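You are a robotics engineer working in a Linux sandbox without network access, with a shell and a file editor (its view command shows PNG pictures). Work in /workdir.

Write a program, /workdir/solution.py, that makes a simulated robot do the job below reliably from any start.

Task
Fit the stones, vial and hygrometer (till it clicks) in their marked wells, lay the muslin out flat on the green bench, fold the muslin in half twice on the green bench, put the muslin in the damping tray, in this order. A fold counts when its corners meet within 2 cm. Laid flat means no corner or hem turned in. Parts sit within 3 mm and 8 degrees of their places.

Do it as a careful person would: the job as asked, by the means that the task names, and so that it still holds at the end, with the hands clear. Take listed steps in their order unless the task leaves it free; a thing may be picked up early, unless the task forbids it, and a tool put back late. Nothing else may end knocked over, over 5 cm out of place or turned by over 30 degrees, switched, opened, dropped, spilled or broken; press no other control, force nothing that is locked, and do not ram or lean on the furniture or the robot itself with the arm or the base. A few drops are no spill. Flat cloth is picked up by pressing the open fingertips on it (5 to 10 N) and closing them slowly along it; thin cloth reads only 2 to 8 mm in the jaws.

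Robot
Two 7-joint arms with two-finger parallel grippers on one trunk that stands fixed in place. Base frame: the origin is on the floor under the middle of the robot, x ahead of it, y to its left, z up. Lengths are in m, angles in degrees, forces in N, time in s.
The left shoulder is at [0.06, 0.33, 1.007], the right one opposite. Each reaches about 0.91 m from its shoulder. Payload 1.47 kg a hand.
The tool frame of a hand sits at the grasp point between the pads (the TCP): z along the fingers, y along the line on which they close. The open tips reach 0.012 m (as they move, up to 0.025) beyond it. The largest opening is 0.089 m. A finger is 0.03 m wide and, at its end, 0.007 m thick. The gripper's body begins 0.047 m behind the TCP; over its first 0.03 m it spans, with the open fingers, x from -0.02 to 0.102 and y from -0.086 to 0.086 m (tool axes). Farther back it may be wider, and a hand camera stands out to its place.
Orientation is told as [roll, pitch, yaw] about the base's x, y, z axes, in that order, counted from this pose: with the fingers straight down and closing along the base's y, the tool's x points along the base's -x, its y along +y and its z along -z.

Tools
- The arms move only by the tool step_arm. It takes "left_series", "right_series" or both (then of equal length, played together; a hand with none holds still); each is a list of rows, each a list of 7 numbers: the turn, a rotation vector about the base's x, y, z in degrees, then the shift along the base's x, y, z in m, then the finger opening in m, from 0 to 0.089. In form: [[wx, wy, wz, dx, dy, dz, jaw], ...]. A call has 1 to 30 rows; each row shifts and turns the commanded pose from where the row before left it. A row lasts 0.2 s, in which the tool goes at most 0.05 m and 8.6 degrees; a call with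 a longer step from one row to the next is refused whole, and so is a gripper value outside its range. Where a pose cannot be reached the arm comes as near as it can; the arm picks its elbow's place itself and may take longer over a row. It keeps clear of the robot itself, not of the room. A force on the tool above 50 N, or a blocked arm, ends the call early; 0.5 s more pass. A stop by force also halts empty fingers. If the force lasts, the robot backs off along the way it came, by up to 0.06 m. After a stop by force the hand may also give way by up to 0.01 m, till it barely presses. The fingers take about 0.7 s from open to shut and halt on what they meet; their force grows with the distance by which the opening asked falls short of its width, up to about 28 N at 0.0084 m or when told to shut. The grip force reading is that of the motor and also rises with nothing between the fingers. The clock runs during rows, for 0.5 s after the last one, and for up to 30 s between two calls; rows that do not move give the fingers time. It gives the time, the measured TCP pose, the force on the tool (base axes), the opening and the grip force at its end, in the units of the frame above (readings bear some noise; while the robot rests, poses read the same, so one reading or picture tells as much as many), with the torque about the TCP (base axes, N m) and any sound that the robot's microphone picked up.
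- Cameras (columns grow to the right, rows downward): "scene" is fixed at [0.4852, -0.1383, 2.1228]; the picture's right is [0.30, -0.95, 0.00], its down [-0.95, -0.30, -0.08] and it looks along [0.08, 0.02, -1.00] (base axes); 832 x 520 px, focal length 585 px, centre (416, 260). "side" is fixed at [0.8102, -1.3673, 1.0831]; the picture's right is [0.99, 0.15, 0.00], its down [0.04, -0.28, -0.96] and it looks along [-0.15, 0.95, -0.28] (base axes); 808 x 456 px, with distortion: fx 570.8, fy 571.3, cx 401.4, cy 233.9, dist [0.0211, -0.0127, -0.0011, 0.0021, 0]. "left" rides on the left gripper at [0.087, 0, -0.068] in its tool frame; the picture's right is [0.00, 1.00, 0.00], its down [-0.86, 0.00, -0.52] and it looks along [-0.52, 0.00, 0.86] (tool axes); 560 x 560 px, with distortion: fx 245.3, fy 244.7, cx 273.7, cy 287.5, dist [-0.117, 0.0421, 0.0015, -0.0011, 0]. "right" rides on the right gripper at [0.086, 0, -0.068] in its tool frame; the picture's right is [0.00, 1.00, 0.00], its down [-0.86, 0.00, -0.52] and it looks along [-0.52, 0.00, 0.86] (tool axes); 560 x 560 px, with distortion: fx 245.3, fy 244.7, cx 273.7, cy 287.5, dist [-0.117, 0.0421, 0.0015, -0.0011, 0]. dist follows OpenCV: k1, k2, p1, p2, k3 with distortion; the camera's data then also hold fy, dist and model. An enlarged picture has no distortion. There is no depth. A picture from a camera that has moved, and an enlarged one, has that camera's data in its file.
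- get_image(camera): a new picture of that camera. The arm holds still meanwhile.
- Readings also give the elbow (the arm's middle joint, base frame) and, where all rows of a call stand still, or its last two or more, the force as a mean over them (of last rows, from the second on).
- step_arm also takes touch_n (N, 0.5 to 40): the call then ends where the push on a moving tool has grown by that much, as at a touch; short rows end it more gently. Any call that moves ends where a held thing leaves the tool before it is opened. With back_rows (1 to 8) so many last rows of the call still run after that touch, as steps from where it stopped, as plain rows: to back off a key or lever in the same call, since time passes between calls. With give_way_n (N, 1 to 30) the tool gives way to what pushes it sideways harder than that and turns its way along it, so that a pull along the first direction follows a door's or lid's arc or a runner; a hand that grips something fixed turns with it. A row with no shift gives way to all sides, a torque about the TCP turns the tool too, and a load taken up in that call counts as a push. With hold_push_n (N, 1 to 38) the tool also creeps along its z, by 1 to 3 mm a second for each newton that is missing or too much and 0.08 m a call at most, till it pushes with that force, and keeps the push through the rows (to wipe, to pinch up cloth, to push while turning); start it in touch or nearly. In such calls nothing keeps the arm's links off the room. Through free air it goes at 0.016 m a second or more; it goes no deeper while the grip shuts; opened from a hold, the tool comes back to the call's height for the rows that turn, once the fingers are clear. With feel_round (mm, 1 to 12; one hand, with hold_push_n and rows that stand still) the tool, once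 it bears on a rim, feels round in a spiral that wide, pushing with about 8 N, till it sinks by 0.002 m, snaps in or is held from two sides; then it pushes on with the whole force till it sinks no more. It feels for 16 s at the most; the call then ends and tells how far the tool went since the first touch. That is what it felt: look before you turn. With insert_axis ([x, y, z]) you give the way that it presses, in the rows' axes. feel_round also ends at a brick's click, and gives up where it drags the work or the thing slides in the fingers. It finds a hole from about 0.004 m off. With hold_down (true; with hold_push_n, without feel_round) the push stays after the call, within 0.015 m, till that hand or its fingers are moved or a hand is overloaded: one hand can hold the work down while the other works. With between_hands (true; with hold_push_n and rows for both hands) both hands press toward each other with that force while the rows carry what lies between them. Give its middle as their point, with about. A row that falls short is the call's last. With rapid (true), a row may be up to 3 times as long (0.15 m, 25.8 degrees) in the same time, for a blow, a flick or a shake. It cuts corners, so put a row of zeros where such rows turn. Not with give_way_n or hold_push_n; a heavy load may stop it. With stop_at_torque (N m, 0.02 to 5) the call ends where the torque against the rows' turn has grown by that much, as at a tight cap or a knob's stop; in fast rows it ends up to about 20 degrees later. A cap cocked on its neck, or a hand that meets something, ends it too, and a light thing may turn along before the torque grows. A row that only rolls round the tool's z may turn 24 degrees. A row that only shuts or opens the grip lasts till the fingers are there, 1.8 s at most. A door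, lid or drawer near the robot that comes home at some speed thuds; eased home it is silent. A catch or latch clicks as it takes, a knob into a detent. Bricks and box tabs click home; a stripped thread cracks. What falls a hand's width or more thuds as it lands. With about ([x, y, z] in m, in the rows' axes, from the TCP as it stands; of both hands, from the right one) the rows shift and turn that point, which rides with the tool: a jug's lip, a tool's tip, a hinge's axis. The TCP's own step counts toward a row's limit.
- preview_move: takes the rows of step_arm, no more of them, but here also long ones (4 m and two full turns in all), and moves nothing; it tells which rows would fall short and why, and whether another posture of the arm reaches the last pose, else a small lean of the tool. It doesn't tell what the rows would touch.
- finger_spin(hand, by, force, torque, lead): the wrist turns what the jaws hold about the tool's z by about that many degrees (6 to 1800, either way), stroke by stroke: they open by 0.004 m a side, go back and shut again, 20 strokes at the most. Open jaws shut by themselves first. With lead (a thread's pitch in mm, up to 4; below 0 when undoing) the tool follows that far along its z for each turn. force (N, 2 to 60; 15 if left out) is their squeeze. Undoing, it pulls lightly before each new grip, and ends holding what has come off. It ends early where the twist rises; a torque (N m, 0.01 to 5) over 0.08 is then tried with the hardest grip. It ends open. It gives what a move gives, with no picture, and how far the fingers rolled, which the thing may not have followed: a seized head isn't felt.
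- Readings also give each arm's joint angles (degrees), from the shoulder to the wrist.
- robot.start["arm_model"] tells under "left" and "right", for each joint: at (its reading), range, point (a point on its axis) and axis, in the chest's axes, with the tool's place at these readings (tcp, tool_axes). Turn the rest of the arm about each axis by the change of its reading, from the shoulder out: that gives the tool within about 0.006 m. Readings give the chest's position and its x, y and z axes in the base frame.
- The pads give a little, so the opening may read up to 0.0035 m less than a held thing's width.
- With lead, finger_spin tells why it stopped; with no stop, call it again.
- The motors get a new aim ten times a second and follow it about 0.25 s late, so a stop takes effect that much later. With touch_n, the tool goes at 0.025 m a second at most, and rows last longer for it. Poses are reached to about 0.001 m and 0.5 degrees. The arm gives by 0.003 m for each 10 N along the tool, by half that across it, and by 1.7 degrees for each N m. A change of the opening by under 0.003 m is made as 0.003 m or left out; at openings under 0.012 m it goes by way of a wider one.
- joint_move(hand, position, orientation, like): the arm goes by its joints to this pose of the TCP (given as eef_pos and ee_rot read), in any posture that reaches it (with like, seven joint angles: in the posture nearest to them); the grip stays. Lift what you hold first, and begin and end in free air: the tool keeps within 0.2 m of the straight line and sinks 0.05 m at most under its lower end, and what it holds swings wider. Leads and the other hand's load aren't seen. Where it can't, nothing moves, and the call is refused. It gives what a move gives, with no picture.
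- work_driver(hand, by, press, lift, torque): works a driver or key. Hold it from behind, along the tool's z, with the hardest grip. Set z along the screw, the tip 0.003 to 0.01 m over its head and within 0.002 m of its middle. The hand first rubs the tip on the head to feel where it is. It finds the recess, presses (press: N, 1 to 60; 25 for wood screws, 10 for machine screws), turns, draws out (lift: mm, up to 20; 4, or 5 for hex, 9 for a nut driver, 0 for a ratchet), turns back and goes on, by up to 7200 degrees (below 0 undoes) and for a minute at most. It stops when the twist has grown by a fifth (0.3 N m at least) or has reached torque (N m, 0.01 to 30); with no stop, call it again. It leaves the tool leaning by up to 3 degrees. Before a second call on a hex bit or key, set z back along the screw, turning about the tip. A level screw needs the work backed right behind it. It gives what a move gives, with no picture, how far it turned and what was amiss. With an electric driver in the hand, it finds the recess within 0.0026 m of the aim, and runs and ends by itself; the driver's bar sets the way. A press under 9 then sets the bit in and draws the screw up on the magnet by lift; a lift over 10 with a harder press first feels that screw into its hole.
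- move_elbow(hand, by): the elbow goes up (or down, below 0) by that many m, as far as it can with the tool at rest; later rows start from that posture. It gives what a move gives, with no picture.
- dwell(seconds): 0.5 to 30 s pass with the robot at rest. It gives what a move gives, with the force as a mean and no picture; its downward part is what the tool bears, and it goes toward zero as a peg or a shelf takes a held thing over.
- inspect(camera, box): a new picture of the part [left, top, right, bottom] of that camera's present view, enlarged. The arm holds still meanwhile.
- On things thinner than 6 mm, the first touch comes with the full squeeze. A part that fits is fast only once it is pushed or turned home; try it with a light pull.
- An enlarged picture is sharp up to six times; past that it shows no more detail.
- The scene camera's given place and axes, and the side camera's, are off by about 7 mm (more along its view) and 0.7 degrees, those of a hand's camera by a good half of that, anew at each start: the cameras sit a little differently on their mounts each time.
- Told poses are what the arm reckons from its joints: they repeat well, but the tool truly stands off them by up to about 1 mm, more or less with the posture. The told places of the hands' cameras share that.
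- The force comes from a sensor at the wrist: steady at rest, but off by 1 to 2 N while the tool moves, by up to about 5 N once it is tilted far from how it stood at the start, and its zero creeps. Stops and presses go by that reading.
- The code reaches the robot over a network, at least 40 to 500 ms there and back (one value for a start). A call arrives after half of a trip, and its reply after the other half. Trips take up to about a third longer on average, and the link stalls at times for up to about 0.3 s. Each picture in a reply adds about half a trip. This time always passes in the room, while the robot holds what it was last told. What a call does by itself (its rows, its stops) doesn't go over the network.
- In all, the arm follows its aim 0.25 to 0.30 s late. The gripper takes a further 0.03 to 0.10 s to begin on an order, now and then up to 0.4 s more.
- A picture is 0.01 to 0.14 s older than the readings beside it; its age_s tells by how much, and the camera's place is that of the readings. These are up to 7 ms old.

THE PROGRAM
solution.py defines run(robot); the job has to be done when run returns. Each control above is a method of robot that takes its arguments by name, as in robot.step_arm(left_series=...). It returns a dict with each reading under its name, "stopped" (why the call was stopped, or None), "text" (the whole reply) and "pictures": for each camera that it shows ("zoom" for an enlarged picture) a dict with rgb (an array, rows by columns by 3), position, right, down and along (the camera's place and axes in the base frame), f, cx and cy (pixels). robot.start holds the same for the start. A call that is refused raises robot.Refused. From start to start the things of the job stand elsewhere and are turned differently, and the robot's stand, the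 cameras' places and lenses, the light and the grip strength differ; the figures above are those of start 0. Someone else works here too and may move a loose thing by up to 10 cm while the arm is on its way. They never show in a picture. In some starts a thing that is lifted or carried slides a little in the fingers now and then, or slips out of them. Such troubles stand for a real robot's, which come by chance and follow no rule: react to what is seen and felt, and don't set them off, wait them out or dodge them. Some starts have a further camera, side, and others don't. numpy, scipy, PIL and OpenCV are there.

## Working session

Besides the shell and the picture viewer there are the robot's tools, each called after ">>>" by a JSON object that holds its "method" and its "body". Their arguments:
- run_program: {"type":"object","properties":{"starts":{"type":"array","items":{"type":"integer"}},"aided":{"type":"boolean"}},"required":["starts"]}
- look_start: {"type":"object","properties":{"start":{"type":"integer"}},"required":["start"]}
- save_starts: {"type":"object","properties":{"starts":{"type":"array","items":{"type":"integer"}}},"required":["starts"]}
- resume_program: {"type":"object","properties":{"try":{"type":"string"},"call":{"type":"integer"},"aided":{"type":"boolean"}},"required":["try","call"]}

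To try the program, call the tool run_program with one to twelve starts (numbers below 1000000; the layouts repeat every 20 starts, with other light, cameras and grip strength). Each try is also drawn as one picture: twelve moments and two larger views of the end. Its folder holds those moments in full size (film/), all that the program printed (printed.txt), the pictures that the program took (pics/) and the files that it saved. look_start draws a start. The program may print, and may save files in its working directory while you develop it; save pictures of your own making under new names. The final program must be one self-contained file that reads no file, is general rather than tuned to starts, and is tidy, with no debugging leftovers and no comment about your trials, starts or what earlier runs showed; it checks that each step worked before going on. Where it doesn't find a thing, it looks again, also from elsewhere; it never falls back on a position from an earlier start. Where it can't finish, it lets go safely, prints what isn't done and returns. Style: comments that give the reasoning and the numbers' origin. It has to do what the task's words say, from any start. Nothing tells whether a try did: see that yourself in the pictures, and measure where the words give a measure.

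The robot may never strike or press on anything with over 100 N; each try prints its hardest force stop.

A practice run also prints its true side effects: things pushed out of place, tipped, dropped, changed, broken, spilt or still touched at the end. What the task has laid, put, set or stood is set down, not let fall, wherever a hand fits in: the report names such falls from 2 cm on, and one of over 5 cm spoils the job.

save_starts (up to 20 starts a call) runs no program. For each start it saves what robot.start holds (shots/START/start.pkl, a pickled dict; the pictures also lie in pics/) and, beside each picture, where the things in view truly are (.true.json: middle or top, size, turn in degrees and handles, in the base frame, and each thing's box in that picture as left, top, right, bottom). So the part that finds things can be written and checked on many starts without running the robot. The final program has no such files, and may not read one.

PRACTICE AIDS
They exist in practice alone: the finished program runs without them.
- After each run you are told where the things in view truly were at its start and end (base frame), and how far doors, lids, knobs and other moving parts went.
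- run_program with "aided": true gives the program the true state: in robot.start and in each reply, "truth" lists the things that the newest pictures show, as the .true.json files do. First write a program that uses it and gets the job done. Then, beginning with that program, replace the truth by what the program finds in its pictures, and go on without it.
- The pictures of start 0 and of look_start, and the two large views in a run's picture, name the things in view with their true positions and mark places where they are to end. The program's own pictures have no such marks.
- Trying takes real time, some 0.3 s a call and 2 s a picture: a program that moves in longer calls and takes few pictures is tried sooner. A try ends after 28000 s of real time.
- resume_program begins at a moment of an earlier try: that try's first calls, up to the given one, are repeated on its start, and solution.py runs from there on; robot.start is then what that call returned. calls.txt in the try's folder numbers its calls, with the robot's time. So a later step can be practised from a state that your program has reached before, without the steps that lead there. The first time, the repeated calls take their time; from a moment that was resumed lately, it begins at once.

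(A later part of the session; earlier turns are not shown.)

```bash
cd /workdir && cat src/g_sheet.py src/h_cloth.py src/d_parts.py
```

```text
# ---------------------------------------------------------------- seeing the muslin

SIDES = np.array([0.329, 0.348])        # the muslin's two sides
CLOTH_Z = BENCH_Z + 0.002


def evenly(outline, step=0.001):
    """The outline, smoothed, running anticlockwise, with a point each millimetre."""
    line = ndimage.gaussian_filter1d(outline, 1.2, axis=0, mode='wrap')
    if np.sum(cross(line, np.roll(line, -1, 0))) < 0:
        line = line[::-1]
    line = np.vstack([line, line[:1]])
    way = np.r_[0, np.cumsum(length(np.diff(line, axis=0)))]
    return np.stack([np.interp(np.arange(0, way[-1], step), way, values) for values in line.T], -1)


def cloth_mask(place, plan, view):
    """Where the view shows the muslin, and where it could. The muslin looks 0.25 warmer than the
    bench. So do the floor and the tray, which are left out."""
    warm, _, shown = plan.tints(view, CLOTH_Z, 1.2, shade=1.3)
    shown &= ndimage.binary_erosion(plan.region(place.bench), iterations=int(0.006 / plan.cell))
    shown &= ~plan.region(place.tray.outline(0.015))
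    mask = (shown & (warm > 0.12)).astype(np.uint8)
    return cv2.morphologyEx(mask, cv2.MORPH_OPEN, np.ones((3, 3), np.uint8)) > 0, shown


class Corner:
    """A tip of the muslin's outline. `hems` point from it along the outline, backward and forward.
    The score is 1 for a sharp right angle between long straight hems, and less for a fold's end."""

    def __init__(self, outline, index):
        self.index, self.p, count = index, outline[index], len(outline)
        self.hems, middles, straight = [], [], []
        for way in (-1, 1):
            near = outline[(index + way * np.arange(4, 32)) % count]
            middles.append(near.mean(0))
            hem = np.linalg.svd(near - middles[-1])[2][0]
            self.hems.append(hem * np.sign(hem @ (middles[-1] - self.p)))
            runs = (outline[(index + way * np.arange(3, k)) % count] for k in range(20, 90, 10))
            straight.append(sum(abs(cross(r - r[0], unit(r[-1] - r[0]))).max() < 0.0015 + 4e-5 * len(r) for r in runs))
        back, forth = self.hems
        self.angle = np.degrees(np.arccos(np.clip(back @ forth, -1, 1)))
        apex = middles[0] + back * cross(middles[1] - middles[0], forth) / (cross(back, forth) + 1e-9)
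        self.blunt = length(outline[(index + np.arange(-8, 9)) % count] - apex).min()
        self.score = (np.exp(-((self.angle - 90) / 18) ** 2 - (max(self.blunt - 0.002, 0) / 0.003) ** 2)
                      * (0.45 + 0.55 * min(straight) / 7))
        self.inward = unit(back + forth)


def corners_of(outline):
    """The places where the outline turns left by more than 22 degrees within 14 mm."""
    before, after = outline - np.roll(outline, 14, 0), np.roll(outline, -14, 0) - outline
    turn = np.degrees(np.arctan2(cross(before, after), np.sum(before * after, 1)))
    peaks = (turn == ndimage.maximum_filter1d(turn, 41, mode='wrap')) & (turn > 22)
    return [Corner(outline, index) for index in np.flatnonzero(peaks)]


def frame_of(outline):
    """The four points, anticlockwise, where the straight lines through the outline's sides meet."""
    box = cv2.boxPoints(cv2.minAreaRect(outline.astype(np.float32))).astype(float)
    box = box if cross(box[1] - box[0], box[2] - box[1]) > 0 else box[::-1]
    lines = []
    for start, end, opposite in zip(box, np.roll(box, -1, 0), np.roll(box, 1, 0)):
        way = unit(end - start)
        along, inward = (outline - start) @ way, (outline - start) @ left_of(way)
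        side = (abs(along / length(end - start) - 0.5) < 0.36) & (inward < length(opposite - start) / 2)
        if side.sum() < 10:
            return box
        slope, offset = np.polyfit(along[side], inward[side], 1)
        lines.append((start + offset * left_of(way), way + slope * left_of(way)))
    return np.array([p + u * cross(q - p, v) / cross(u, v) for (p, u), (q, v) in zip(lines[-1:] + lines, lines)])


class Sheet:
    """The muslin as seen from above. `open` is the share of its area that shows. Of its frame,
    `gaps` tell how far the cloth stays short of each corner, `dent` how far a side strays from
    its line, and `size` the lengths of the two short and the two long sides."""

    def __init__(self, outline):
        self.outline = evenly(outline)
        self.open = area(self.outline) / SIDES.prod()
        self.corners, self.frame = corners_of(self.outline), frame_of(self.outline)
        self.centre = (self.outline.min(0) + self.outline.max(0)) / 2
        self.gaps = np.array([max(-depth_in(self.outline, p), 0) for p in self.frame])
        self.dent = max((abs(depth_in(self.frame, p)) for p in self.outline[::3]
                         if length(self.frame - p).min() > 0.04), default=1.0)
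        sides = length(np.roll(self.frame, -1, 0) - self.frame)
        self.size = np.array(sorted((sides[0::2], sides[1::2]), key=sum))

    def flat_within(self, gap):
        """Whether no corner is drawn in by more than the gap, and no hem by about as much."""
        return self.gaps.max() <= gap and self.dent <= gap and (self.size.T >= SIDES - gap).all()


# ---------------------------------------------------------------- handling the muslin

PARKED = {'left': Pose([0.40, 0.50, 1.0], 180, jaw=OPEN), 'right': Pose([0.40, -0.50, 1.0], 180, jaw=OPEN)}
LET_GO_Z = 0.762                # the shut fingertips are then 7 mm over the bench


class Pinch:
    """Both fingertips land on the cloth, `jaw` apart about `middle`, and raise a pleat as they
    close. With `draw`, the finger that `way` points to stands still and the other comes to it."""

    def __init__(self, hand, middle, way, jaw, draw=True, floor=BENCH_Z):
        self.hand, self.middle, self.way, self.jaw = hand, np.array(middle, float), unit(way), jaw
        self.draw, self.floor, self.yaw = draw, floor, None

    @property
    def pleat(self):
        return self.middle + self.draw * self.jaw / 2 * self.way

    def pose(self, above):
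        """The fingertips so far above the cloth. The hand leans only about the line on which it
        closes, so that both tips come down together."""
        shoulder, across = SHOULDER[self.hand][:2], left_of(self.way)
        farthest = max(self.middle, self.pleat, key=lambda xy: length(xy - shoulder))
        across = across if across @ (farthest - shoulder) > 0 else -across
        pose = leaned(self.hand, Pose([*farthest, 0.76 + above], self.yaw or 0, jaw=self.jaw), across, most=25)
        z = pose.axes[:, 2]
        tips = at_height(self.middle, self.floor + 0.002 + above + 0.015 * length(z[:2]))
        return pose.but(p=tips - tip_length(self.jaw) * z)

    def way_now(self, pose):
        return toward(heading(self.way) + pose.yaw - self.yaw)


def apart(a, b):
    """Distance between two convex outlines (or lines) that don't cross."""
    return min(-depth_in(one, p) for one, two in ((a, b), (b, a)) for p in two)


def footprint(xy, yaw):
    """What a gripper and its camera cover, seen from above."""
    return xy + np.array([[0.04, -0.09], [0.04, 0.09], [-0.125, 0.09], [-0.125, -0.09]]) @ toward(np.array([yaw, yaw + 90]))


class Handler:
    """Sees, pinches, carries and lets go of the muslin. It is worked on between the tray and the
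    bench's left edge, about the line y = middle."""

    def __init__(self, place):
        self.place, self.arms, self.eyes = place, place.arms, place.eyes
        # Nearer than 0.30 m the arms would meet the trunk.
        self.near = max(place.bench[:, 0].min() + 0.04, 0.30)
        # The vial stands as high as the gripper's body comes down, which reaches 0.125 m out.
        self.vial = place.tray.well(3)
        low, high = max(place.tray.outline(0.04)[:, 1].max(), self.vial[1] + 0.115), place.bench[:, 1].max() - 0.02
        self.middle, self.room = min((low + high) / 2, max(0.1, low + 0.21)), high - low
        self.expected = None
        print('band', round(low, 3), round(high, 3), 'middle', round(self.middle, 3), 'near', round(self.near, 3))  #DEV

    def risen(self, hand, z):
        now = self.arms.cmd[hand]
        return leaned(hand, now.but(z=max(now.z, z)))

    def travel(self, goals):
        """The hands rise and go to their goals, while the other hand makes room."""
        goals = {hand: goals.get(hand, [PARKED[hand]]) for hand in HANDS}
        for _ in range(2):
            if not self.arms.go({hand: [self.risen(hand, 0.86)] + goals[hand] for hand in HANDS}, step=0.048):
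                return True
            self.arms.go({hand: self.risen(hand, 1.0) for hand in HANDS})
            for hand in HANDS:
                self.arms.unwind(hand)
        return False

    def look_at(self, hand, xy):
        """Takes the camera 0.5 m above xy, but no farther out than the arm can hold it upright."""
        out = xy - SHOULDER[hand][:2]
        camera = at_height(SHOULDER[hand][:2] + unit(out) * np.clip(length(out), 0.42, 0.56), BENCH_Z + 0.5)
        self.travel({hand: [self.eyes.pose_to_see(hand, camera, at_height(xy, BENCH_Z))]})
        for each in HANDS:
            self.arms.unwind(each)

    def blob(self, view, plan):
        found = plan.outlines(cloth_mask(self.place, plan, view)[0])
        return found[0] if found and area(found[0]) > 0.004 else None

    def search(self):
        """Looks for the muslin in wide views, over one part of the bench after another."""
        plan = Map(self.place.bench.mean(0), 0.75, 0.003)
        for hand, x, y in (('left', 0.55, 0.25), ('right', 0.55, -0.05), ('left', 0.75, 0.1), ('right', 0.7, -0.4)):
            self.look_at(hand, np.array([x, y]))
            outline = self.blob(self.eyes.look(hand), plan)
            if outline is not None:
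                return outline.mean(0)
        raise Failed('the muslin was not found on the bench')

    def look(self):
        """The muslin, seen whole. The right camera is the better measured one."""
        for _ in range(5):
            xy = self.search() if self.expected is None else self.expected
            hand = 'left' if xy[1] > self.middle + 0.1 else 'right'
            self.look_at(hand, xy)
            # This part of the picture is free of the fingers.
            view = self.eyes.look(hand, [100, 10, 450, 360])
            outline = self.blob(view, Map(xy, 0.4, 0.001))
            self.expected = None if outline is None else (outline.min(0) + outline.max(0)) / 2
            if outline is not None and view.holds(view.pixel(at_height(outline, CLOTH_Z)), 6).all():
                sheet = Sheet(outline)
                report(self, view, sheet)  #DEV
                return sheet
            print('   look again')  #DEV
        raise Failed('the muslin could not be seen whole')

    def shift_seen(self, hand, sheet, xy, half):
        """How far the sheet lies off where it was seen, by a close look round xy; None if it has moved."""
        near, wide = Map(xy, half, 0.001), Map(xy, half + 0.02, 0.001)
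        mask, shown = cloth_mask(self.place, near, self.eyes.zoom(hand, at_height(xy, CLOTH_Z), 1.2 * half))
        seen, known = (np.where(m, 1, -1).astype(np.float32) for m in (mask, wide.region(sheet.outline)))
        agree = cv2.matchTemplate(known, seen * shown, cv2.TM_CCORR) / max(shown.sum(), 1)
        shifts = 0.02 - 0.001 * np.indices(agree.shape)[::-1].reshape(2, -1).T
        # Along a straight hem any shift fits; the smallest is taken.
        best = np.argmax(agree.ravel() - 2 * length(shifts))
        print('   shift', hand, (shifts[best] * 1e3).round(), agree.ravel()[best].round(2))  #DEV
        return shifts[best] if agree.ravel()[best] > 0.75 and length(shifts[best]) < 0.017 else None

    def arrange(self, pinches):
        """Chooses the yaws. Returns whether the hands reach and keep clear of the tray and each other."""
        for pinch in pinches:
            if (spare_reach(pinch.hand, pinch.pose(0.06)) < 0.018 or length(pinch.middle - self.vial) < 0.11
                    or depth_in(self.place.tray.outline(), pinch.middle) > -0.04 or pinch.middle[0] < 0.25):
                return False
        if len(pinches) == 1:
            pinch, = pinches
            pinch.yaw = self.arms.wrist_yaw(pinch.hand, pinch.middle, heading(pinch.way) + 90,
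                                            near=azimuth(pinch.hand, pinch.middle) + 180)
            return True
        left, right = pinches
        turn = wrap(90 - heading(left.pleat - right.pleat))
        if abs(turn) > 70 or apart(*(np.array([SHOULDER[p.hand][:2], p.pleat]) for p in pinches)) < 0.16:
            return False
        options = []
        for pinch, side in zip(pinches, (1, -1)):
            # The wrist has to hold the yaw here, and all along the way on which the cloth is laid.
            later = [azimuth(pinch.hand, [x, self.middle + side * y]) - turn for x in (0.3, 0.75) for y in (0.08, 0.2)]
            stops = [azimuth(pinch.hand, pinch.middle), *later]
            yaws = heading(pinch.way) + 90 + 180 * np.arange(-2, 4)
            options.append(yaws[(yaws > max(stops) + 10) & (yaws < min(stops) + 350)])

        def room(yaws):
            return min(apart(footprint(left.pleat, yaws[0]), footprint(right.pleat, yaws[1])), 0.1)

        yaws = max(itertools.product(*options), key=lambda y: room(y) - 1e-5 * sum(abs(np.array(y) - 180)), default=None)
        if yaws is None or room(yaws) < 0.025:
            return False
        left.yaw, right.yaw = yaws
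        return True

    def land(self, pinches, sheet, half=0.06):
        """Sets the fingertips on the cloth. Returns False if it isn't where it was seen."""
        arms = self.arms
        if not self.travel({p.hand: [p.pose(0.14).but(jaw=OPEN), p.pose(0.06).but(jaw=OPEN)] for p in pinches}):
            return False
        for pinch in pinches:
            shift = self.shift_seen(pinch.hand, sheet, pinch.middle, half)
            if shift is None:
                return False
            pinch.middle += shift
        arms.go({p.hand: [p.pose(0.04), p.pose(0.012)] for p in pinches}, step=0.02)
        return all(arms.touch_down(p.hand, p.pose(-0.01).z) for p in pinches)

    def pinch(self, pinches, sheet, layers=1, push=8, half=0.06):
        """Pinches and lifts by 3 cm. Each layer in the pleat reads 2 mm. Returns whether all hold."""
        arms = self.arms
        if not self.land(pinches, sheet, half):
            return False
        paths = {}
        for pinch in pinches:
            pose, drawn = arms.cmd[pinch.hand], pinch.pleat - pinch.middle
            jaws = [pinch.jaw] * 3 + [*np.linspace(pinch.jaw, 0.014, 7)[1:], 0, 0]
            paths[pinch.hand] = [pose.but(jaw=jaw, xy=pose.xy + (1 - jaw / pinch.jaw) * drawn) for jaw in jaws]
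        arms.play(paths, hold_push_n=push)
        arms.go({p.hand: arms.cmd[p.hand].but(z=arms.cmd[p.hand].z + 0.03) for p in pinches})
        print('   widths', [arms.width(p.hand) for p in pinches], [p.middle.round(3).tolist() for p in pinches], [round(p.yaw) for p in pinches])  #DEV
        if all(arms.width(p.hand) > 0.002 * layers - 0.0012 for p in pinches):
            return True
        self.let_go(pinches, smooth=True)
        return False

    def carry(self, pinches, stations, **options):
        """Moves through the stations (a pose for each hand). If the cloth slips from a hand or an
        arm is stopped, what is still held is set down in the middle. Returns whether all went well."""
        arms = self.arms
        stopped = arms.go({p.hand: [leaned(p.hand, each[p.hand]) for each in stations] for p in pinches}, **options)
        if not stopped and all(arms.width(p.hand) > 0.0005 for p in pinches):
            return True
        print('   LOST', stopped, [arms.width(p.hand) for p in pinches])  #DEV
        middle = np.mean([arms.cmd[p.hand].xy for p in pinches], 0)
        over = {p.hand: arms.cmd[p.hand].but(xy=arms.cmd[p.hand].xy - middle + [0.5, self.middle], lean=(0, 0),
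                                             z=max(arms.cmd[p.hand].z, 1.0)) for p in pinches}
        arms.go({hand: [arms.cmd[hand].but(z=pose.z), leaned(hand, pose), leaned(hand, pose.but(z=0.78))]
                 for hand, pose in over.items()}, step=0.03)
        self.let_go(pinches)
        self.expected = None
        return False

    def let_go(self, pinches, smooth=False, then=None):
        """Opens as the pinch closed, backward. To smooth, the fingertips press meanwhile and so
        spread the pleat, whose crease would stay otherwise; `then` is a last stroke for each hand."""
        arms, paths = self.arms, {}
        for pinch in pinches:
            if smooth:
                arms.touch_down(pinch.hand, pinch.floor + 0.015, force=2.5)
            pose = arms.cmd[pinch.hand]
            back = -pinch.way_now(pose) * pinch.draw / 2
            path = [pose] * (2 if smooth else 0) + [pose.but(jaw=jaw, xy=pose.xy + jaw * back)
                                          for jaw in np.linspace(0.014, pinch.jaw + 0.004, 6)]
            if then:
                path += [path[-1].but(xy=path[-1].xy + part * then[pinch.hand]) for part in np.linspace(0.2, 1, 5)]
            paths[pinch.hand] = path
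        arms.play(paths, **({'hold_push_n': 4} if smooth else {}))
        arms.go({p.hand: self.risen(p.hand, 0.82) for p in pinches}, step=0.02)


# ---------------------------------------------------------------- stones, vial and hygrometer

class Part:
    """A round part. It is found by a coloured cylinder: the stone itself, the vial's cap, the
    hygrometer's brass case. `band` is that cylinder's radius and its lower and upper height.
    The fingertips go down to `grip` above its foot."""

    def __init__(self, name, diameter, height, grip, band, colour, arc=180):
        self.name, self.diameter, self.height, self.grip = name, diameter, height, grip
        self.band, self.colour, self.arc = band, colour, arc

    def sightings(self, view, centre, half, floor):
        """Each blob of the part's colour as (place, misfit), taken to stand upright on the floor."""
        radius, low, high = self.band
        plan = Map(centre, half, half / 250)
        warm, yellow, shown = plan.tints(view, floor + high, shade=1.7)
        coloured = (self.colour(warm, yellow) & shown).astype(np.uint8)
        shrink = (view.at[2] - floor - high) / (view.at[2] - floor - low)
        found = []
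        for outline in plan.outlines(cv2.morphologyEx(coloured, cv2.MORPH_CLOSE, np.ones((5, 5), np.uint8))):
            if not 0.3 < area(hull(outline)) / (np.pi * radius ** 2) < 4:
                continue
            ways = toward(heading(view.at[:2] - outline.mean(0)) + np.linspace(-self.arc, self.arc, 37))
            reach = (outline @ ways.T).max(0)

            def misfit(x):
                foot = view.cast([*x[:2], floor + low], floor + high)
                return np.maximum(ways @ x[:2] + radius, ways @ foot + radius * shrink) + x[2] - reach

            fit = optimize.least_squares(misfit, [*outline.mean(0), 0], loss='soft_l1', f_scale=0.0005, x_scale=1e-3)
            found.append((fit.x[:2], np.percentile(abs(fit.fun), 80) + max(abs(fit.x[2]) - 0.001, 0), fit.x[2]))
        return found


# The colour limits lie halfway between the tray's tints and the part's. The hygrometer's thin far
# rim fades in bright light, so only the half of its outline that faces the camera is used.
STONE = Part('stone', 0.032, 0.024, 0.014, (0.0155, 0, 0.024), lambda w, y: (w > 0.42) & (w > y + 0.2))
VIAL = Part('vial', 0.026, 0.074, 0.034, (0.0095, 0.06, 0.074), lambda w, y: y < -0.3)
HYGROMETER = Part('hygrometer', 0.046, 0.022, 0.014, (0.0215, 0, 0.022),
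                  lambda w, y: (y > 0.15) & (w > 0.15) & (w < y + 0.25), arc=90)
```

```bash
cd /workdir && cat src/i_flatten.py src/j_fold.py dev/report.py dev/run2.py dev/log.py dev/x_common.py
```

```text
# ---------------------------------------------------------------- laying the muslin out

def tip_pinch(hand, corner):
    """Across a tip of the outline, 15 mm in from it: a pinch on the tip itself creases it inward."""
    return Pinch(hand, corner.p + 0.035 * corner.inward, corner.inward, 0.04)


def hem_pinch(hand, sheet, corner, partner):
    """Along the hem that runs from the corner to its partner, the fingers' edge flush with it and the
    outer pad 8 mm from the other hem. This pleat can be spread flat again, and tucks no hem under."""
    way = unit(partner - corner)
    inward = left_of(way) * np.sign(cross(way, sheet.centre - corner))
    along, across = (sheet.outline - corner) @ way, (sheet.outline - corner) @ inward
    hem = np.median(np.r_[0, across[(abs(along - 0.033) < 0.02) & (across < 0.04)]])
    side = np.median(np.r_[0, along[(abs(across - hem - 0.016) < 0.008) & (along < 0.06)]])
    return Pinch(hand, corner + (side + SKIP + 0.021) * way + (hem + INSET) * inward, way, 0.042)


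class Flattener:
    """Hung from two points and dragged onto the bench, the muslin shows its true corners at the
    trailing end. Once two neighbouring corners are held, it comes down flat."""

    def __init__(self, handler):
        self.handler, self.arms, self.random = handler, handler.arms, np.random.default_rng(0)

    def drag_out(self, sheet):
        """One hand lifts the muslin clear by a tip and drags it out aslant, into reach of both hands."""
        handler, arms = self.handler, self.arms
        tips = sorted(sheet.corners, key=lambda c: -c.score - self.random.normal(0, 0.15))
        options = [tip_pinch(hand, tip) for hand in HANDS for tip in tips]
        options += [Pinch(hand, sheet.outline.mean(0), [0, 1], 0.04) for hand in HANDS]
        pinch = next((p for p in options if handler.arrange([p])), None)
        if pinch is None:
            raise Failed('the muslin is out of reach')
        if not handler.pinch([pinch], sheet):
            return
        hand, held = pinch.hand, arms.cmd[pinch.hand]
        side = 1 if hand == 'left' else -1
        first = np.array([handler.near + 0.09, handler.middle - side * 0.17])
        last = np.array([handler.near + 0.34, handler.middle + side * 0.19])
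        yaw = np.clip(held.yaw, azimuth(hand, last) + 60, azimuth(hand, last) + 300)
        top, end = Pose([*first, 1.22], yaw), Pose([*last, LET_GO_Z + 0.003], yaw)
        if (handler.carry([pinch], [{hand: held.but(z=0.88)}, {hand: top}], rest=2)
                and handler.carry([pinch], [{hand: end}], step=0.035)):
            handler.let_go([pinch])
            handler.expected = (first + last) / 2

    def lay(self, pinches, sheet, on_hem):
        """Hangs the muslin from both hands, draws it taut and lays it down without turning it over."""
        handler, arms = self.handler, self.arms
        if not handler.pinch(pinches, sheet):
            return
        held = {hand: arms.cmd[hand] for hand in HANDS}
        line = held['left'].xy - held['right'].xy
        ahead = 1 if cross(line, sheet.outline.mean(0) - held['right'].xy) > 0 else -1
        turn = wrap(90 - heading(line))

        def station(xy, z, span, part=1.0):
            half = toward(heading(line) + part * turn) * span / 2
            return {hand: leaned(hand, Pose([*(xy + side * half), z], held[hand].yaw + part * turn), way=(1, 0))
                    for hand, side in zip(HANDS, (1, -1))}

        here, slack = np.array([0.5, handler.middle]), length(line) - 0.015
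        between = (here + held['right'].xy + line / 2) / 2
        if not handler.carry(pinches, [{hand: held[hand].but(z=0.85) for hand in HANDS},
                                       station(between, 0.99, slack, 0.5), station(here, 1.13, slack)]):
            return
        arms.go(station(here, 1.13, max(slack, min(0.42, handler.room - 0.04))), step=0.005, touch_n=2.5)
        span = length(arms.cmd['left'].xy - arms.cmd['right'].xy) - 0.006
        print('   span', round(span, 3), [arms.width(h) for h in HANDS])  #DEV
        # The way down is 0.42 m long, so that the last 8 cm drag the whole cloth straight.
        start = np.array([handler.near - 0.01 if ahead > 0 else max(handler.near, 0.34) + 0.43, handler.middle])
        way = [(0.03, 1.055), (0.09, 1.025), (0.36, 0.80), (0.41, 0.778), (0.42, LET_GO_Z)]
        if BACK: way = way[:3] + [(0.428, 0.782), (0.42, LET_GO_Z)]  #DEV
        if (handler.carry(pinches, [station(start, 1.13, span)], rest=2)
                and handler.carry(pinches, [station(start + [ahead * x, 0], z, span) for x, z in way], step=0.03)):
            strokes = {hand: np.array([ahead * 0.01, side * 0.015]) for hand, side in zip(HANDS, (1, -1))}
            handler.let_go(pinches, smooth=on_hem, then=strokes if on_hem else None)
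            handler.expected = start + [ahead * 0.27, 0]
        note('hem' if on_hem else 'rough', '>' if ahead > 0 else '<')  #DEV

    def best_pair(self, sheet):
        """The two pinches most likely to hold neighbouring corners, and whether they lie on one hem."""
        options = []
        for a, b in itertools.permutations(sheet.corners, 2):
            distance, way = length(b.p - a.p), unit(b.p - a.p)
            inward = left_of(way) * np.sign(cross(way, sheet.centre - a.p))
            on_hem = (sheet.open > 0.55 and 0.27 < distance < 0.37
                      and min(a.inward @ unit(inward + way), b.inward @ unit(inward - way)) > 0.88)
            # Tips more than 0.4 m apart are the ends of a diagonal, and would only give a triangle.
            score = (a.score + b.score + 2 * a.score * b.score * np.exp(-((distance - 0.33) / 0.04) ** 2)
                     + 0.5 * on_hem - (distance > 0.4) + min(distance, 0.3) + self.random.normal(0, 0.05))
            if distance > 0.2 and way[1] < 0:
                pinches = ([hem_pinch('left', sheet, a.p, b.p), hem_pinch('right', sheet, b.p, a.p)] if on_hem
                           else [tip_pinch('left', a), tip_pinch('right', b)])
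                options.append((score, pinches, on_hem))
        options.sort(key=lambda option: -option[0])
        return next((option[1:] for option in options if self.handler.arrange(option[1])), None)

    def faulty_hem(self, sheet):
        """Pinches on the near or the far hem, whichever has the worse corner."""
        worst = np.argmax(sheet.gaps)
        partner = max(sheet.frame[[worst - 1, worst - 3]], key=lambda p: abs(p[1] - sheet.frame[worst, 1]))
        a, b = sorted((sheet.frame[worst], partner), key=lambda p: -p[1])
        pinches = [hem_pinch('left', sheet, a, b), hem_pinch('right', sheet, b, a)]
        return (pinches, True) if self.handler.arrange(pinches) else None

    def iron(self, sheet, index):
        """Creases from earlier pinches draw a corner in. The shut fingertips press 7 cm inside it;
        one stands and holds the cloth, while the other wipes out to where the corner belongs."""
        corner = sheet.frame[index]
        hems = np.array([unit(sheet.frame[k] - corner) for k in (index - 1, index - 3)])
        tip = sheet.outline[np.argmin(length(sheet.outline - corner))]
        way = unit(np.maximum(hems @ (tip - corner), 0.001) @ hems)
        for hand in HANDS if corner[1] > self.handler.middle else HANDS[::-1]:
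            pinch = Pinch(hand, corner + 0.012 * hems.sum(0) + 0.058 * way, way, 0.0)
            if self.handler.arrange([pinch]):
                if self.handler.land([pinch], sheet, half=0.08):
                    pose = self.arms.cmd[hand]
                    path = [pose.but(jaw=jaw, xy=pose.xy - jaw / 2 * way) for jaw in np.linspace(0.012, 0.075, 12)]
                    self.arms.play({hand: [pose] * 3 + path}, hold_push_n=8)
                    self.arms.go({hand: self.handler.risen(hand, 0.82)}, step=0.02)
                note('iron', '%s%s' % ('nf'[int(corner[0] > sheet.centre[0])], hand[0]))  #DEV
                return

    def run(self):
        """Works till the muslin lies flat, and returns it as seen then."""
        best, stalls, mended, ironed = 0.0, 0, 0, []
        for _ in range(45):
            sheet = self.handler.look()
            # A tip that is tucked under leaves a gap of 10 mm or more.
            if sheet.flat_within(0.007 if mended < 2 else 0.009):
                return sheet
            pair = None
            if sheet.open > 0.93 and sheet.flat_within(0.028):
                todo = [k for k in np.argsort(-sheet.gaps) if sheet.gaps[k] > 0.007
                        and sum(length(p - sheet.frame[k]) < 0.1 for p in ironed) < 2]
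                if todo:
                    ironed.append(sheet.frame[todo[0]])
                    self.iron(sheet, todo[0])
                    continue
                pair, mended = self.faulty_hem(sheet), mended + 1
            else:
                stalls = 0 if sheet.open > best + 0.04 else stalls + 1
                best = max(best, sheet.open)
            pair, ironed = pair or stalls < 3 and self.best_pair(sheet), []
            if pair:
                self.lay(pair[0], sheet, pair[1])
            else:
                # Where laying gains nothing, one hand shakes the folds up anew.
                self.drag_out(sheet)
                note('one')  #DEV
                best, stalls = 0.0, 0
        raise Failed('the muslin would not lie flat')


# ---------------------------------------------------------------- folding the muslin

class Folder:
    """The muslin is pinched on its middle line and lifted, so that both halves hang side by side
    with their corners together, and is then laid down doubled. No corner is touched."""

    def __init__(self, handler):
        self.handler, self.arms, self.place = handler, handler.arms, handler.place

    def drape(self, pinches, hanging, end, ahead, run=0.225, floor=BENCH_Z, clear=0.0):
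        """Lays the `hanging` length down along `ahead`, the held fold coming to lie at `end`."""
        arms = self.arms
        held = {p.hand: arms.cmd[p.hand] for p in pinches}
        middle = np.mean([pose.xy for pose in held.values()], 0)
        if len(pinches) == 2:
            turn = wrap(heading(ahead) - 90 - heading(held['left'].xy - held['right'].xy))
        else:
            (hand, pose), = held.items()
            turn = arms.wrist_yaw(hand, [pose.xy, end - run * ahead, end], heading(ahead) + 90) - pose.yaw
        rotation = toward(np.array([turn, turn + 90]))

        def station(back, z, lean=0):
            return {hand: Pose([*(end - back * ahead + (pose.xy - middle) @ rotation), floor + z],
                               pose.yaw + turn, -lean * ahead) for hand, pose in held.items()}

        # The hanging ends swing 3 cm clear. They touch down while the hands move on, so that they
        # trail. At the end the fingers lean back by 25 degrees, for the fold to fall onto its side.
        top = hanging + 0.035
        lifted = [{hand: pose.but(z=BENCH_Z + top + clear) for hand, pose in held.items()}]
        down = [station(0.87 * run, top - 0.04), station(0.6 * run, top - 0.06),
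                station(0.155 * run, 0.05, 25), station(0, 0.034, 25)]
        if not (self.handler.carry(pinches, lifted + [station(run, top + clear), station(run, top)], step=0.03, turn=6, rest=3)
                and self.handler.carry(pinches, down, step=0.025)):
            return False
        for pinch in pinches:
            # The finger that lies on the fold is the one to move.
            pinch.draw, pinch.way = True, pinch.way * np.sign(pinch.way_now(arms.cmd[pinch.hand]) @ ahead)
        self.handler.let_go(pinches)
        self.handler.expected = end - hanging / 2 * ahead
        return True

    def halved(self, sheet, size):
        """Whether the sheet is the rectangle of this size. Layers that miss each other by 14 mm
        make it 7 mm wider; a layer that is turned under or rumpled makes it smaller or uneven."""
        excess = sheet.size.T - np.sort(size)
        print('   excess', (excess * 1e3).round().tolist())  #DEV
        return excess.max() < 0.011 and excess.min() > -0.012 and sheet.dent < 0.01 and sheet.gaps.max() < 0.016

    def fold(self, sheet, hands, layers):
        """Two hands halve the flat sheet at its side hems; one hand halves the strip at its centre.
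        Returns the folded sheet and its size, or None."""
        handler = self.handler
        for push in (8, 8, 10):
            middles = (sheet.frame + np.roll(sheet.frame, -1, 0)) / 2
            lines = middles[:2] - middles[2:]
            k = np.argmax(abs(lines[:, 1])) if len(hands) == 2 else np.argmin(length(lines))
            line = unit(lines[k]) * np.sign(lines[k, 1])
            reach = (length(lines[k]) / 2 - 0.018) * (len(hands) - 1)
            pinches = [Pinch(hand, middles.mean(0) + side * reach * line, left_of(line), 0.045, draw=False)
                       for hand, side in zip(hands, (1, -1))]
            if not handler.arrange(pinches):
                return None
            if handler.pinch(pinches, sheet, layers, push, half=0.06 if len(hands) == 2 else 0.12):
                end = np.array([handler.near + 0.11, handler.middle])
                return handler.look() if self.drape(pinches, length(lines[1 - k]) / 2, end, np.array([-1.0, 0])) else None
            before, sheet = sheet, handler.look()
            if abs(sheet.size - before.size).max() > 0.01:
                return None
        return None

    def fold_twice(self, sheet):
        """Returns the muslin folded in four, or None if a fold didn't come out true."""
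        extent = np.sort(abs(np.diff(sheet.frame[[0, 1, 2, 3, 0]], axis=0)), 0)[2:].mean(0)
        depth, width = SIDES if extent[1] > extent[0] else SIDES[::-1]
        strip = self.fold(sheet, HANDS, 1)
        note('fold1')  #DEV
        if strip is None or not self.halved(strip, [depth / 2, width]):
            return None
        packet = self.fold(strip, ['right'], 2)
        note('fold2')  #DEV
        return packet if packet is not None and self.halved(packet, SIDES / 2) else None

    def stow(self, packet):
        """Hangs the packet from its last fold, which holds all four layers, and lays it in the bay."""
        handler, place = self.handler, self.place
        place.see_tray()
        for push in (8, 8, 10):
            middles = (packet.frame + np.roll(packet.frame, -1, 0)) / 2
            k = np.argmin(middles[:, 0])
            across = middles[k - 2] - middles[k]
            pinch = Pinch('right', middles[k] + (STOW + 0.017) * unit(across), across, 0.034)
            if handler.arrange([pinch]) and handler.pinch([pinch], packet, 2, push):
                break
            packet = handler.look()
        else:
            return False
        # The hand leans ahead: never toward the vial, nor toward its own shoulder.
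        tray = place.tray
        bay = tray.xy(BAY_MIDDLE)
        ahead = max(tray.frame[0], -tray.frame[0], -tray.frame[1], key=lambda way: way @ (bay - SHOULDER['right'][:2]))
        pinch.floor = BAY_Z
        return self.drape([pinch], length(across), bay + 0.08 * ahead, ahead, run=0.185, floor=BAY_Z, clear=0.08)

PLANS, NOTES = [], []
def note(*a):
    NOTES.append(''.join(a))
def report(handler, v, sheet, z=None):
    T = [t for t in handler.eyes.truth or [] if t['name'] == 'muslin']; t = T[0] if T else {}
    tag = ' '.join(NOTES); NOTES.clear(); z = z or CLOTH_Z
    plan = Map(sheet.centre, 0.24, 0.001); im = plan.draw(v, z)[0]
    C = np.array(t.get('own_corners', np.zeros((0, 3))))
    for p in C: cv2.circle(im, tuple(map(int, plan.cells(v.cast(p, z)))), 3, (0, 0, 255), -1)
    im = np.ascontiguousarray(im[::-1])
    for c in sheet.corners:
        if c.score > 0.1:
            u = plan.cells(c.p).astype(int); cv2.putText(im, '%.1f' % c.score, (int(u[0]) - 12, int(480 - u[1]) - 6), 0, 0.6, (255, 0, 0), 2)
    cv2.putText(im, '%s a%.2f' % (tag, sheet.open), (5, 26), 0, 0.9, (255, 255, 0), 2)
    PLANS.append(cv2.resize(im, (375, 375), interpolation=cv2.INTER_AREA))
    S = PLANS + [PLANS[0] * 0] * (-len(PLANS) % 4)
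    cv2.imwrite('plans.png', np.vstack([np.hstack(S[i:i + 4]) for i in range(0, len(S), 4)])[..., ::-1])
    mm = lambda a: (np.asarray(a) * 1e3).round().astype(int).tolist()
    order = np.argsort((np.arctan2(*(sheet.frame - sheet.centre).T[::-1]) + np.pi))
    pairs = mm(sorted(length(a - b) for a, b in itertools.combinations(C, 2))) if len(C) else ''
    print('LOOK', len(PLANS), tag, 't%.0f' % handler.arms.reply['time'], 'a%.2f' % sheet.open, t.get('lies_open'), 'size', mm(sheet.size.ravel()), 'gaps', mm(sheet.gaps[order]), 'dent', mm(sheet.dent), 'true', pairs)
    pic = dict(v.picture); pic.pop('rgb')
    keep('look%d' % len(PLANS), dict(view=v.__dict__ | dict(tool=v.tool.__dict__, picture=pic), truth=t, outline=sheet.outline, tag=tag))

LAYOUTS = np.array([[0.473, -0.455], [0.417, -0.452], [0.374, -0.443], [0.383, -0.423], [0.398, -0.531], [0.411, -0.387], [0.469, -0.233], [0.39, -0.42], [0.374, -0.465], [0.467, -0.307], [0.421, -0.522], [0.342, -0.477], [0.431, -0.475], [0.435, -0.273], [0.369, -0.479], [0.499, -0.283], [0.413, -0.336], [0.5, -0.389], [0.449, -0.397], [0.474, -0.303]])
def layout(place): return int(np.argmin(length(LAYOUTS - place.tray.centre)))

def run(robot):
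    import traceback
    global SKIP, INSET, BACK, STOW
    try:
        place = Workplace(robot)
        place.survey()
        place.calibrate()
        L = layout(place)
        SKIP, INSET, BACK = [(0.008, 0.014, False), (0.005, 0.012, False), (0.008, 0.012, True)][L % 3]
        STOW = (0.005, -0.004)[L % 2]
        print('layout', L, SKIP, INSET, BACK, STOW)
        Fitter(place).run()
        place.see_tray()
        handler = Handler(place)
        for _ in range(2):
            sheet = Flattener(handler).run()
            folder = Folder(handler)
            packet = folder.fold_twice(sheet)
            if packet is not None: break
        if packet is not None:
            print('stow', folder.stow(packet)); note('tray')
            handler.look_at('right', place.tray.centre)
            v = place.eyes.zoom('right', at_height(place.tray.centre, BAY_Z), 0.24)
            report(handler, v, Sheet(evenly(evenly(place.tray.xy(BAY_MIDDLE + BAY_HALF * SQUARE).repeat(20, 0)))), BAY_Z)
        handler.travel({})
    except Exception:
        print(traceback.format_exc())
import pickle, builtins
_LOG = open('log.txt', 'w')
def print(*a, **k):
    builtins.print(*a, file=_LOG, flush=True)
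def keep(name, obj):
    pickle.dump(obj, open(name + '.pkl', 'wb'))

def truth_of(place, name='muslin', cams=('scene', 'left', 'right')):
    for cam in cams:
        T = [t for t in place.arms.robot.get_image(camera=cam).get('truth', []) if t['name'] == name]
        if T: return T[0]

def quick_setup(robot):
    """skips survey and calibration; bench and tray from the truth"""
    place = Workplace(robot); arms, eyes = place.arms, place.eyes
    T = {}
    for c in ('scene', 'left', 'right'):
        for t in robot.get_image(camera=c)['truth']: T.setdefault(t['name'], t)
    x, y, _ = T['green bench']['top']
    place.bench = np.array([[x - .39, y - .59], [x + .39, y - .59], [x + .39, y + .36], [x + .16, y + .59], [x - .39, y + .59]])
    tr = T['damping tray']; place.tray = Tray(*tr['centre'][:2], tr['yaw'])
    arms.go({hand: arms.cmd[hand].but(z=max(0.95, arms.cmd[hand].z), jaw=OPEN) for hand in HANDS})
    arms.go({hand: Pose([0.42, s * 0.27, 1.05], 180, jaw=OPEN) for hand, s in zip(HANDS, (1, -1))})
    for h in HANDS: eyes.mount_by_fingers(h, [eyes.look(h)])
    return place

SHOTS = []
def shot(place, hand, tag, half=0.055, point=None):
    arms = place.arms
    point = arms.point(hand, np.array([0, 0, 0.015])) if point is None else point
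    v = place.eyes.zoom(hand, point, half)
    im = cv2.resize(v.rgb, (250, 250), interpolation=cv2.INTER_AREA)
    cv2.putText(im, tag, (3, 14), 0, 0.5, (255, 255, 0), 1)
    SHOTS.append(im); return v
def sheet_out(name, cols):
    S = SHOTS + [SHOTS[0] * 0] * (-len(SHOTS) % cols)
    cv2.imwrite(name + '.png', np.vstack([np.hstack(S[i:i + cols]) for i in range(0, len(S), cols)])[..., ::-1])

def hem_at(place, hand, p, into, span=0.03):
    v = place.eyes.zoom(hand, at_height(p, CLOTH_Z), 0.06)
    plan = Map(p, 0.06, 0.0005); m = cloth_mask(place, plan, v)
    t = np.arange(-span, span, 0.0005)
    vals = sample(m.astype(float), plan.cells(p + t[:, None] * into))
    return p + t[np.argmax(vals > 0.5)] * into

def joints(arms): print('   J', arms.reply['left_joint angles'], arms.reply['right_joint angles'])

LAYOUTS = np.array([[0.473, -0.455], [0.417, -0.452], [0.374, -0.443], [0.383, -0.423], [0.398, -0.531], [0.411, -0.387], [0.469, -0.233], [0.39, -0.42], [0.374, -0.465], [0.467, -0.307], [0.421, -0.522], [0.342, -0.477], [0.431, -0.475], [0.435, -0.273], [0.369, -0.479], [0.499, -0.283], [0.413, -0.336], [0.5, -0.389], [0.449, -0.397], [0.474, -0.303]])
def layout(place): return int(np.argmin(length(LAYOUTS - place.tray.centre)))
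```

```bash
cd /workdir && ls runs/020*/ | head -30; for s in 100 101 105 106 107 108 109 113; do d=$(ls -d runs/020*/*$s* | head -1); echo "== $s $d"; grep -E "^layout|^LOOK|LOST|excess" $d/log.txt | cut -c1-170 | head -26; done
```

```text
runs/020_start100/:
bench.png
calls.txt
film
film.png
joints.txt
log.txt
look1.pkl
look10.pkl
look11.pkl
look12.pkl
look13.pkl
look14.pkl
look15.pkl
look16.pkl
look17.pkl
look18.pkl
look19.pkl
look2.pkl
look20.pkl
look21.pkl
look22.pkl
look23.pkl
look24.pkl
look25.pkl
look26.pkl
look27.pkl
look28.pkl
look29.pkl
look3.pkl
== 100 
== 101 
== 105 
== 106 
== 107 
== 108 
== 109 
== 113 ls: cannot access 'runs/020*/*100*': No such file or directory
grep: /log.txt: No such file or directory
ls: cannot access 'runs/020*/*101*': No such file or directory
grep: /log.txt: No such file or directory
ls: cannot access 'runs/020*/*105*': No such file or directory
grep: /log.txt: No such file or directory
ls: cannot access 'runs/020*/*106*': No such file or directory
grep: /log.txt: No such file or directory
ls: cannot access 'runs/020*/*107*': No such file or directory
grep: /log.txt: No such file or directory
ls: cannot access 'runs/020*/*108*': No such file or directory
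grep: /log.txt: No such file or directory
ls: cannot access 'runs/020*/*109*': No such file or directory
grep: /log.txt: No such file or directory
ls: cannot access 'runs/020*/*113*': No such file or directory
grep: /log.txt: No such file or directory
```

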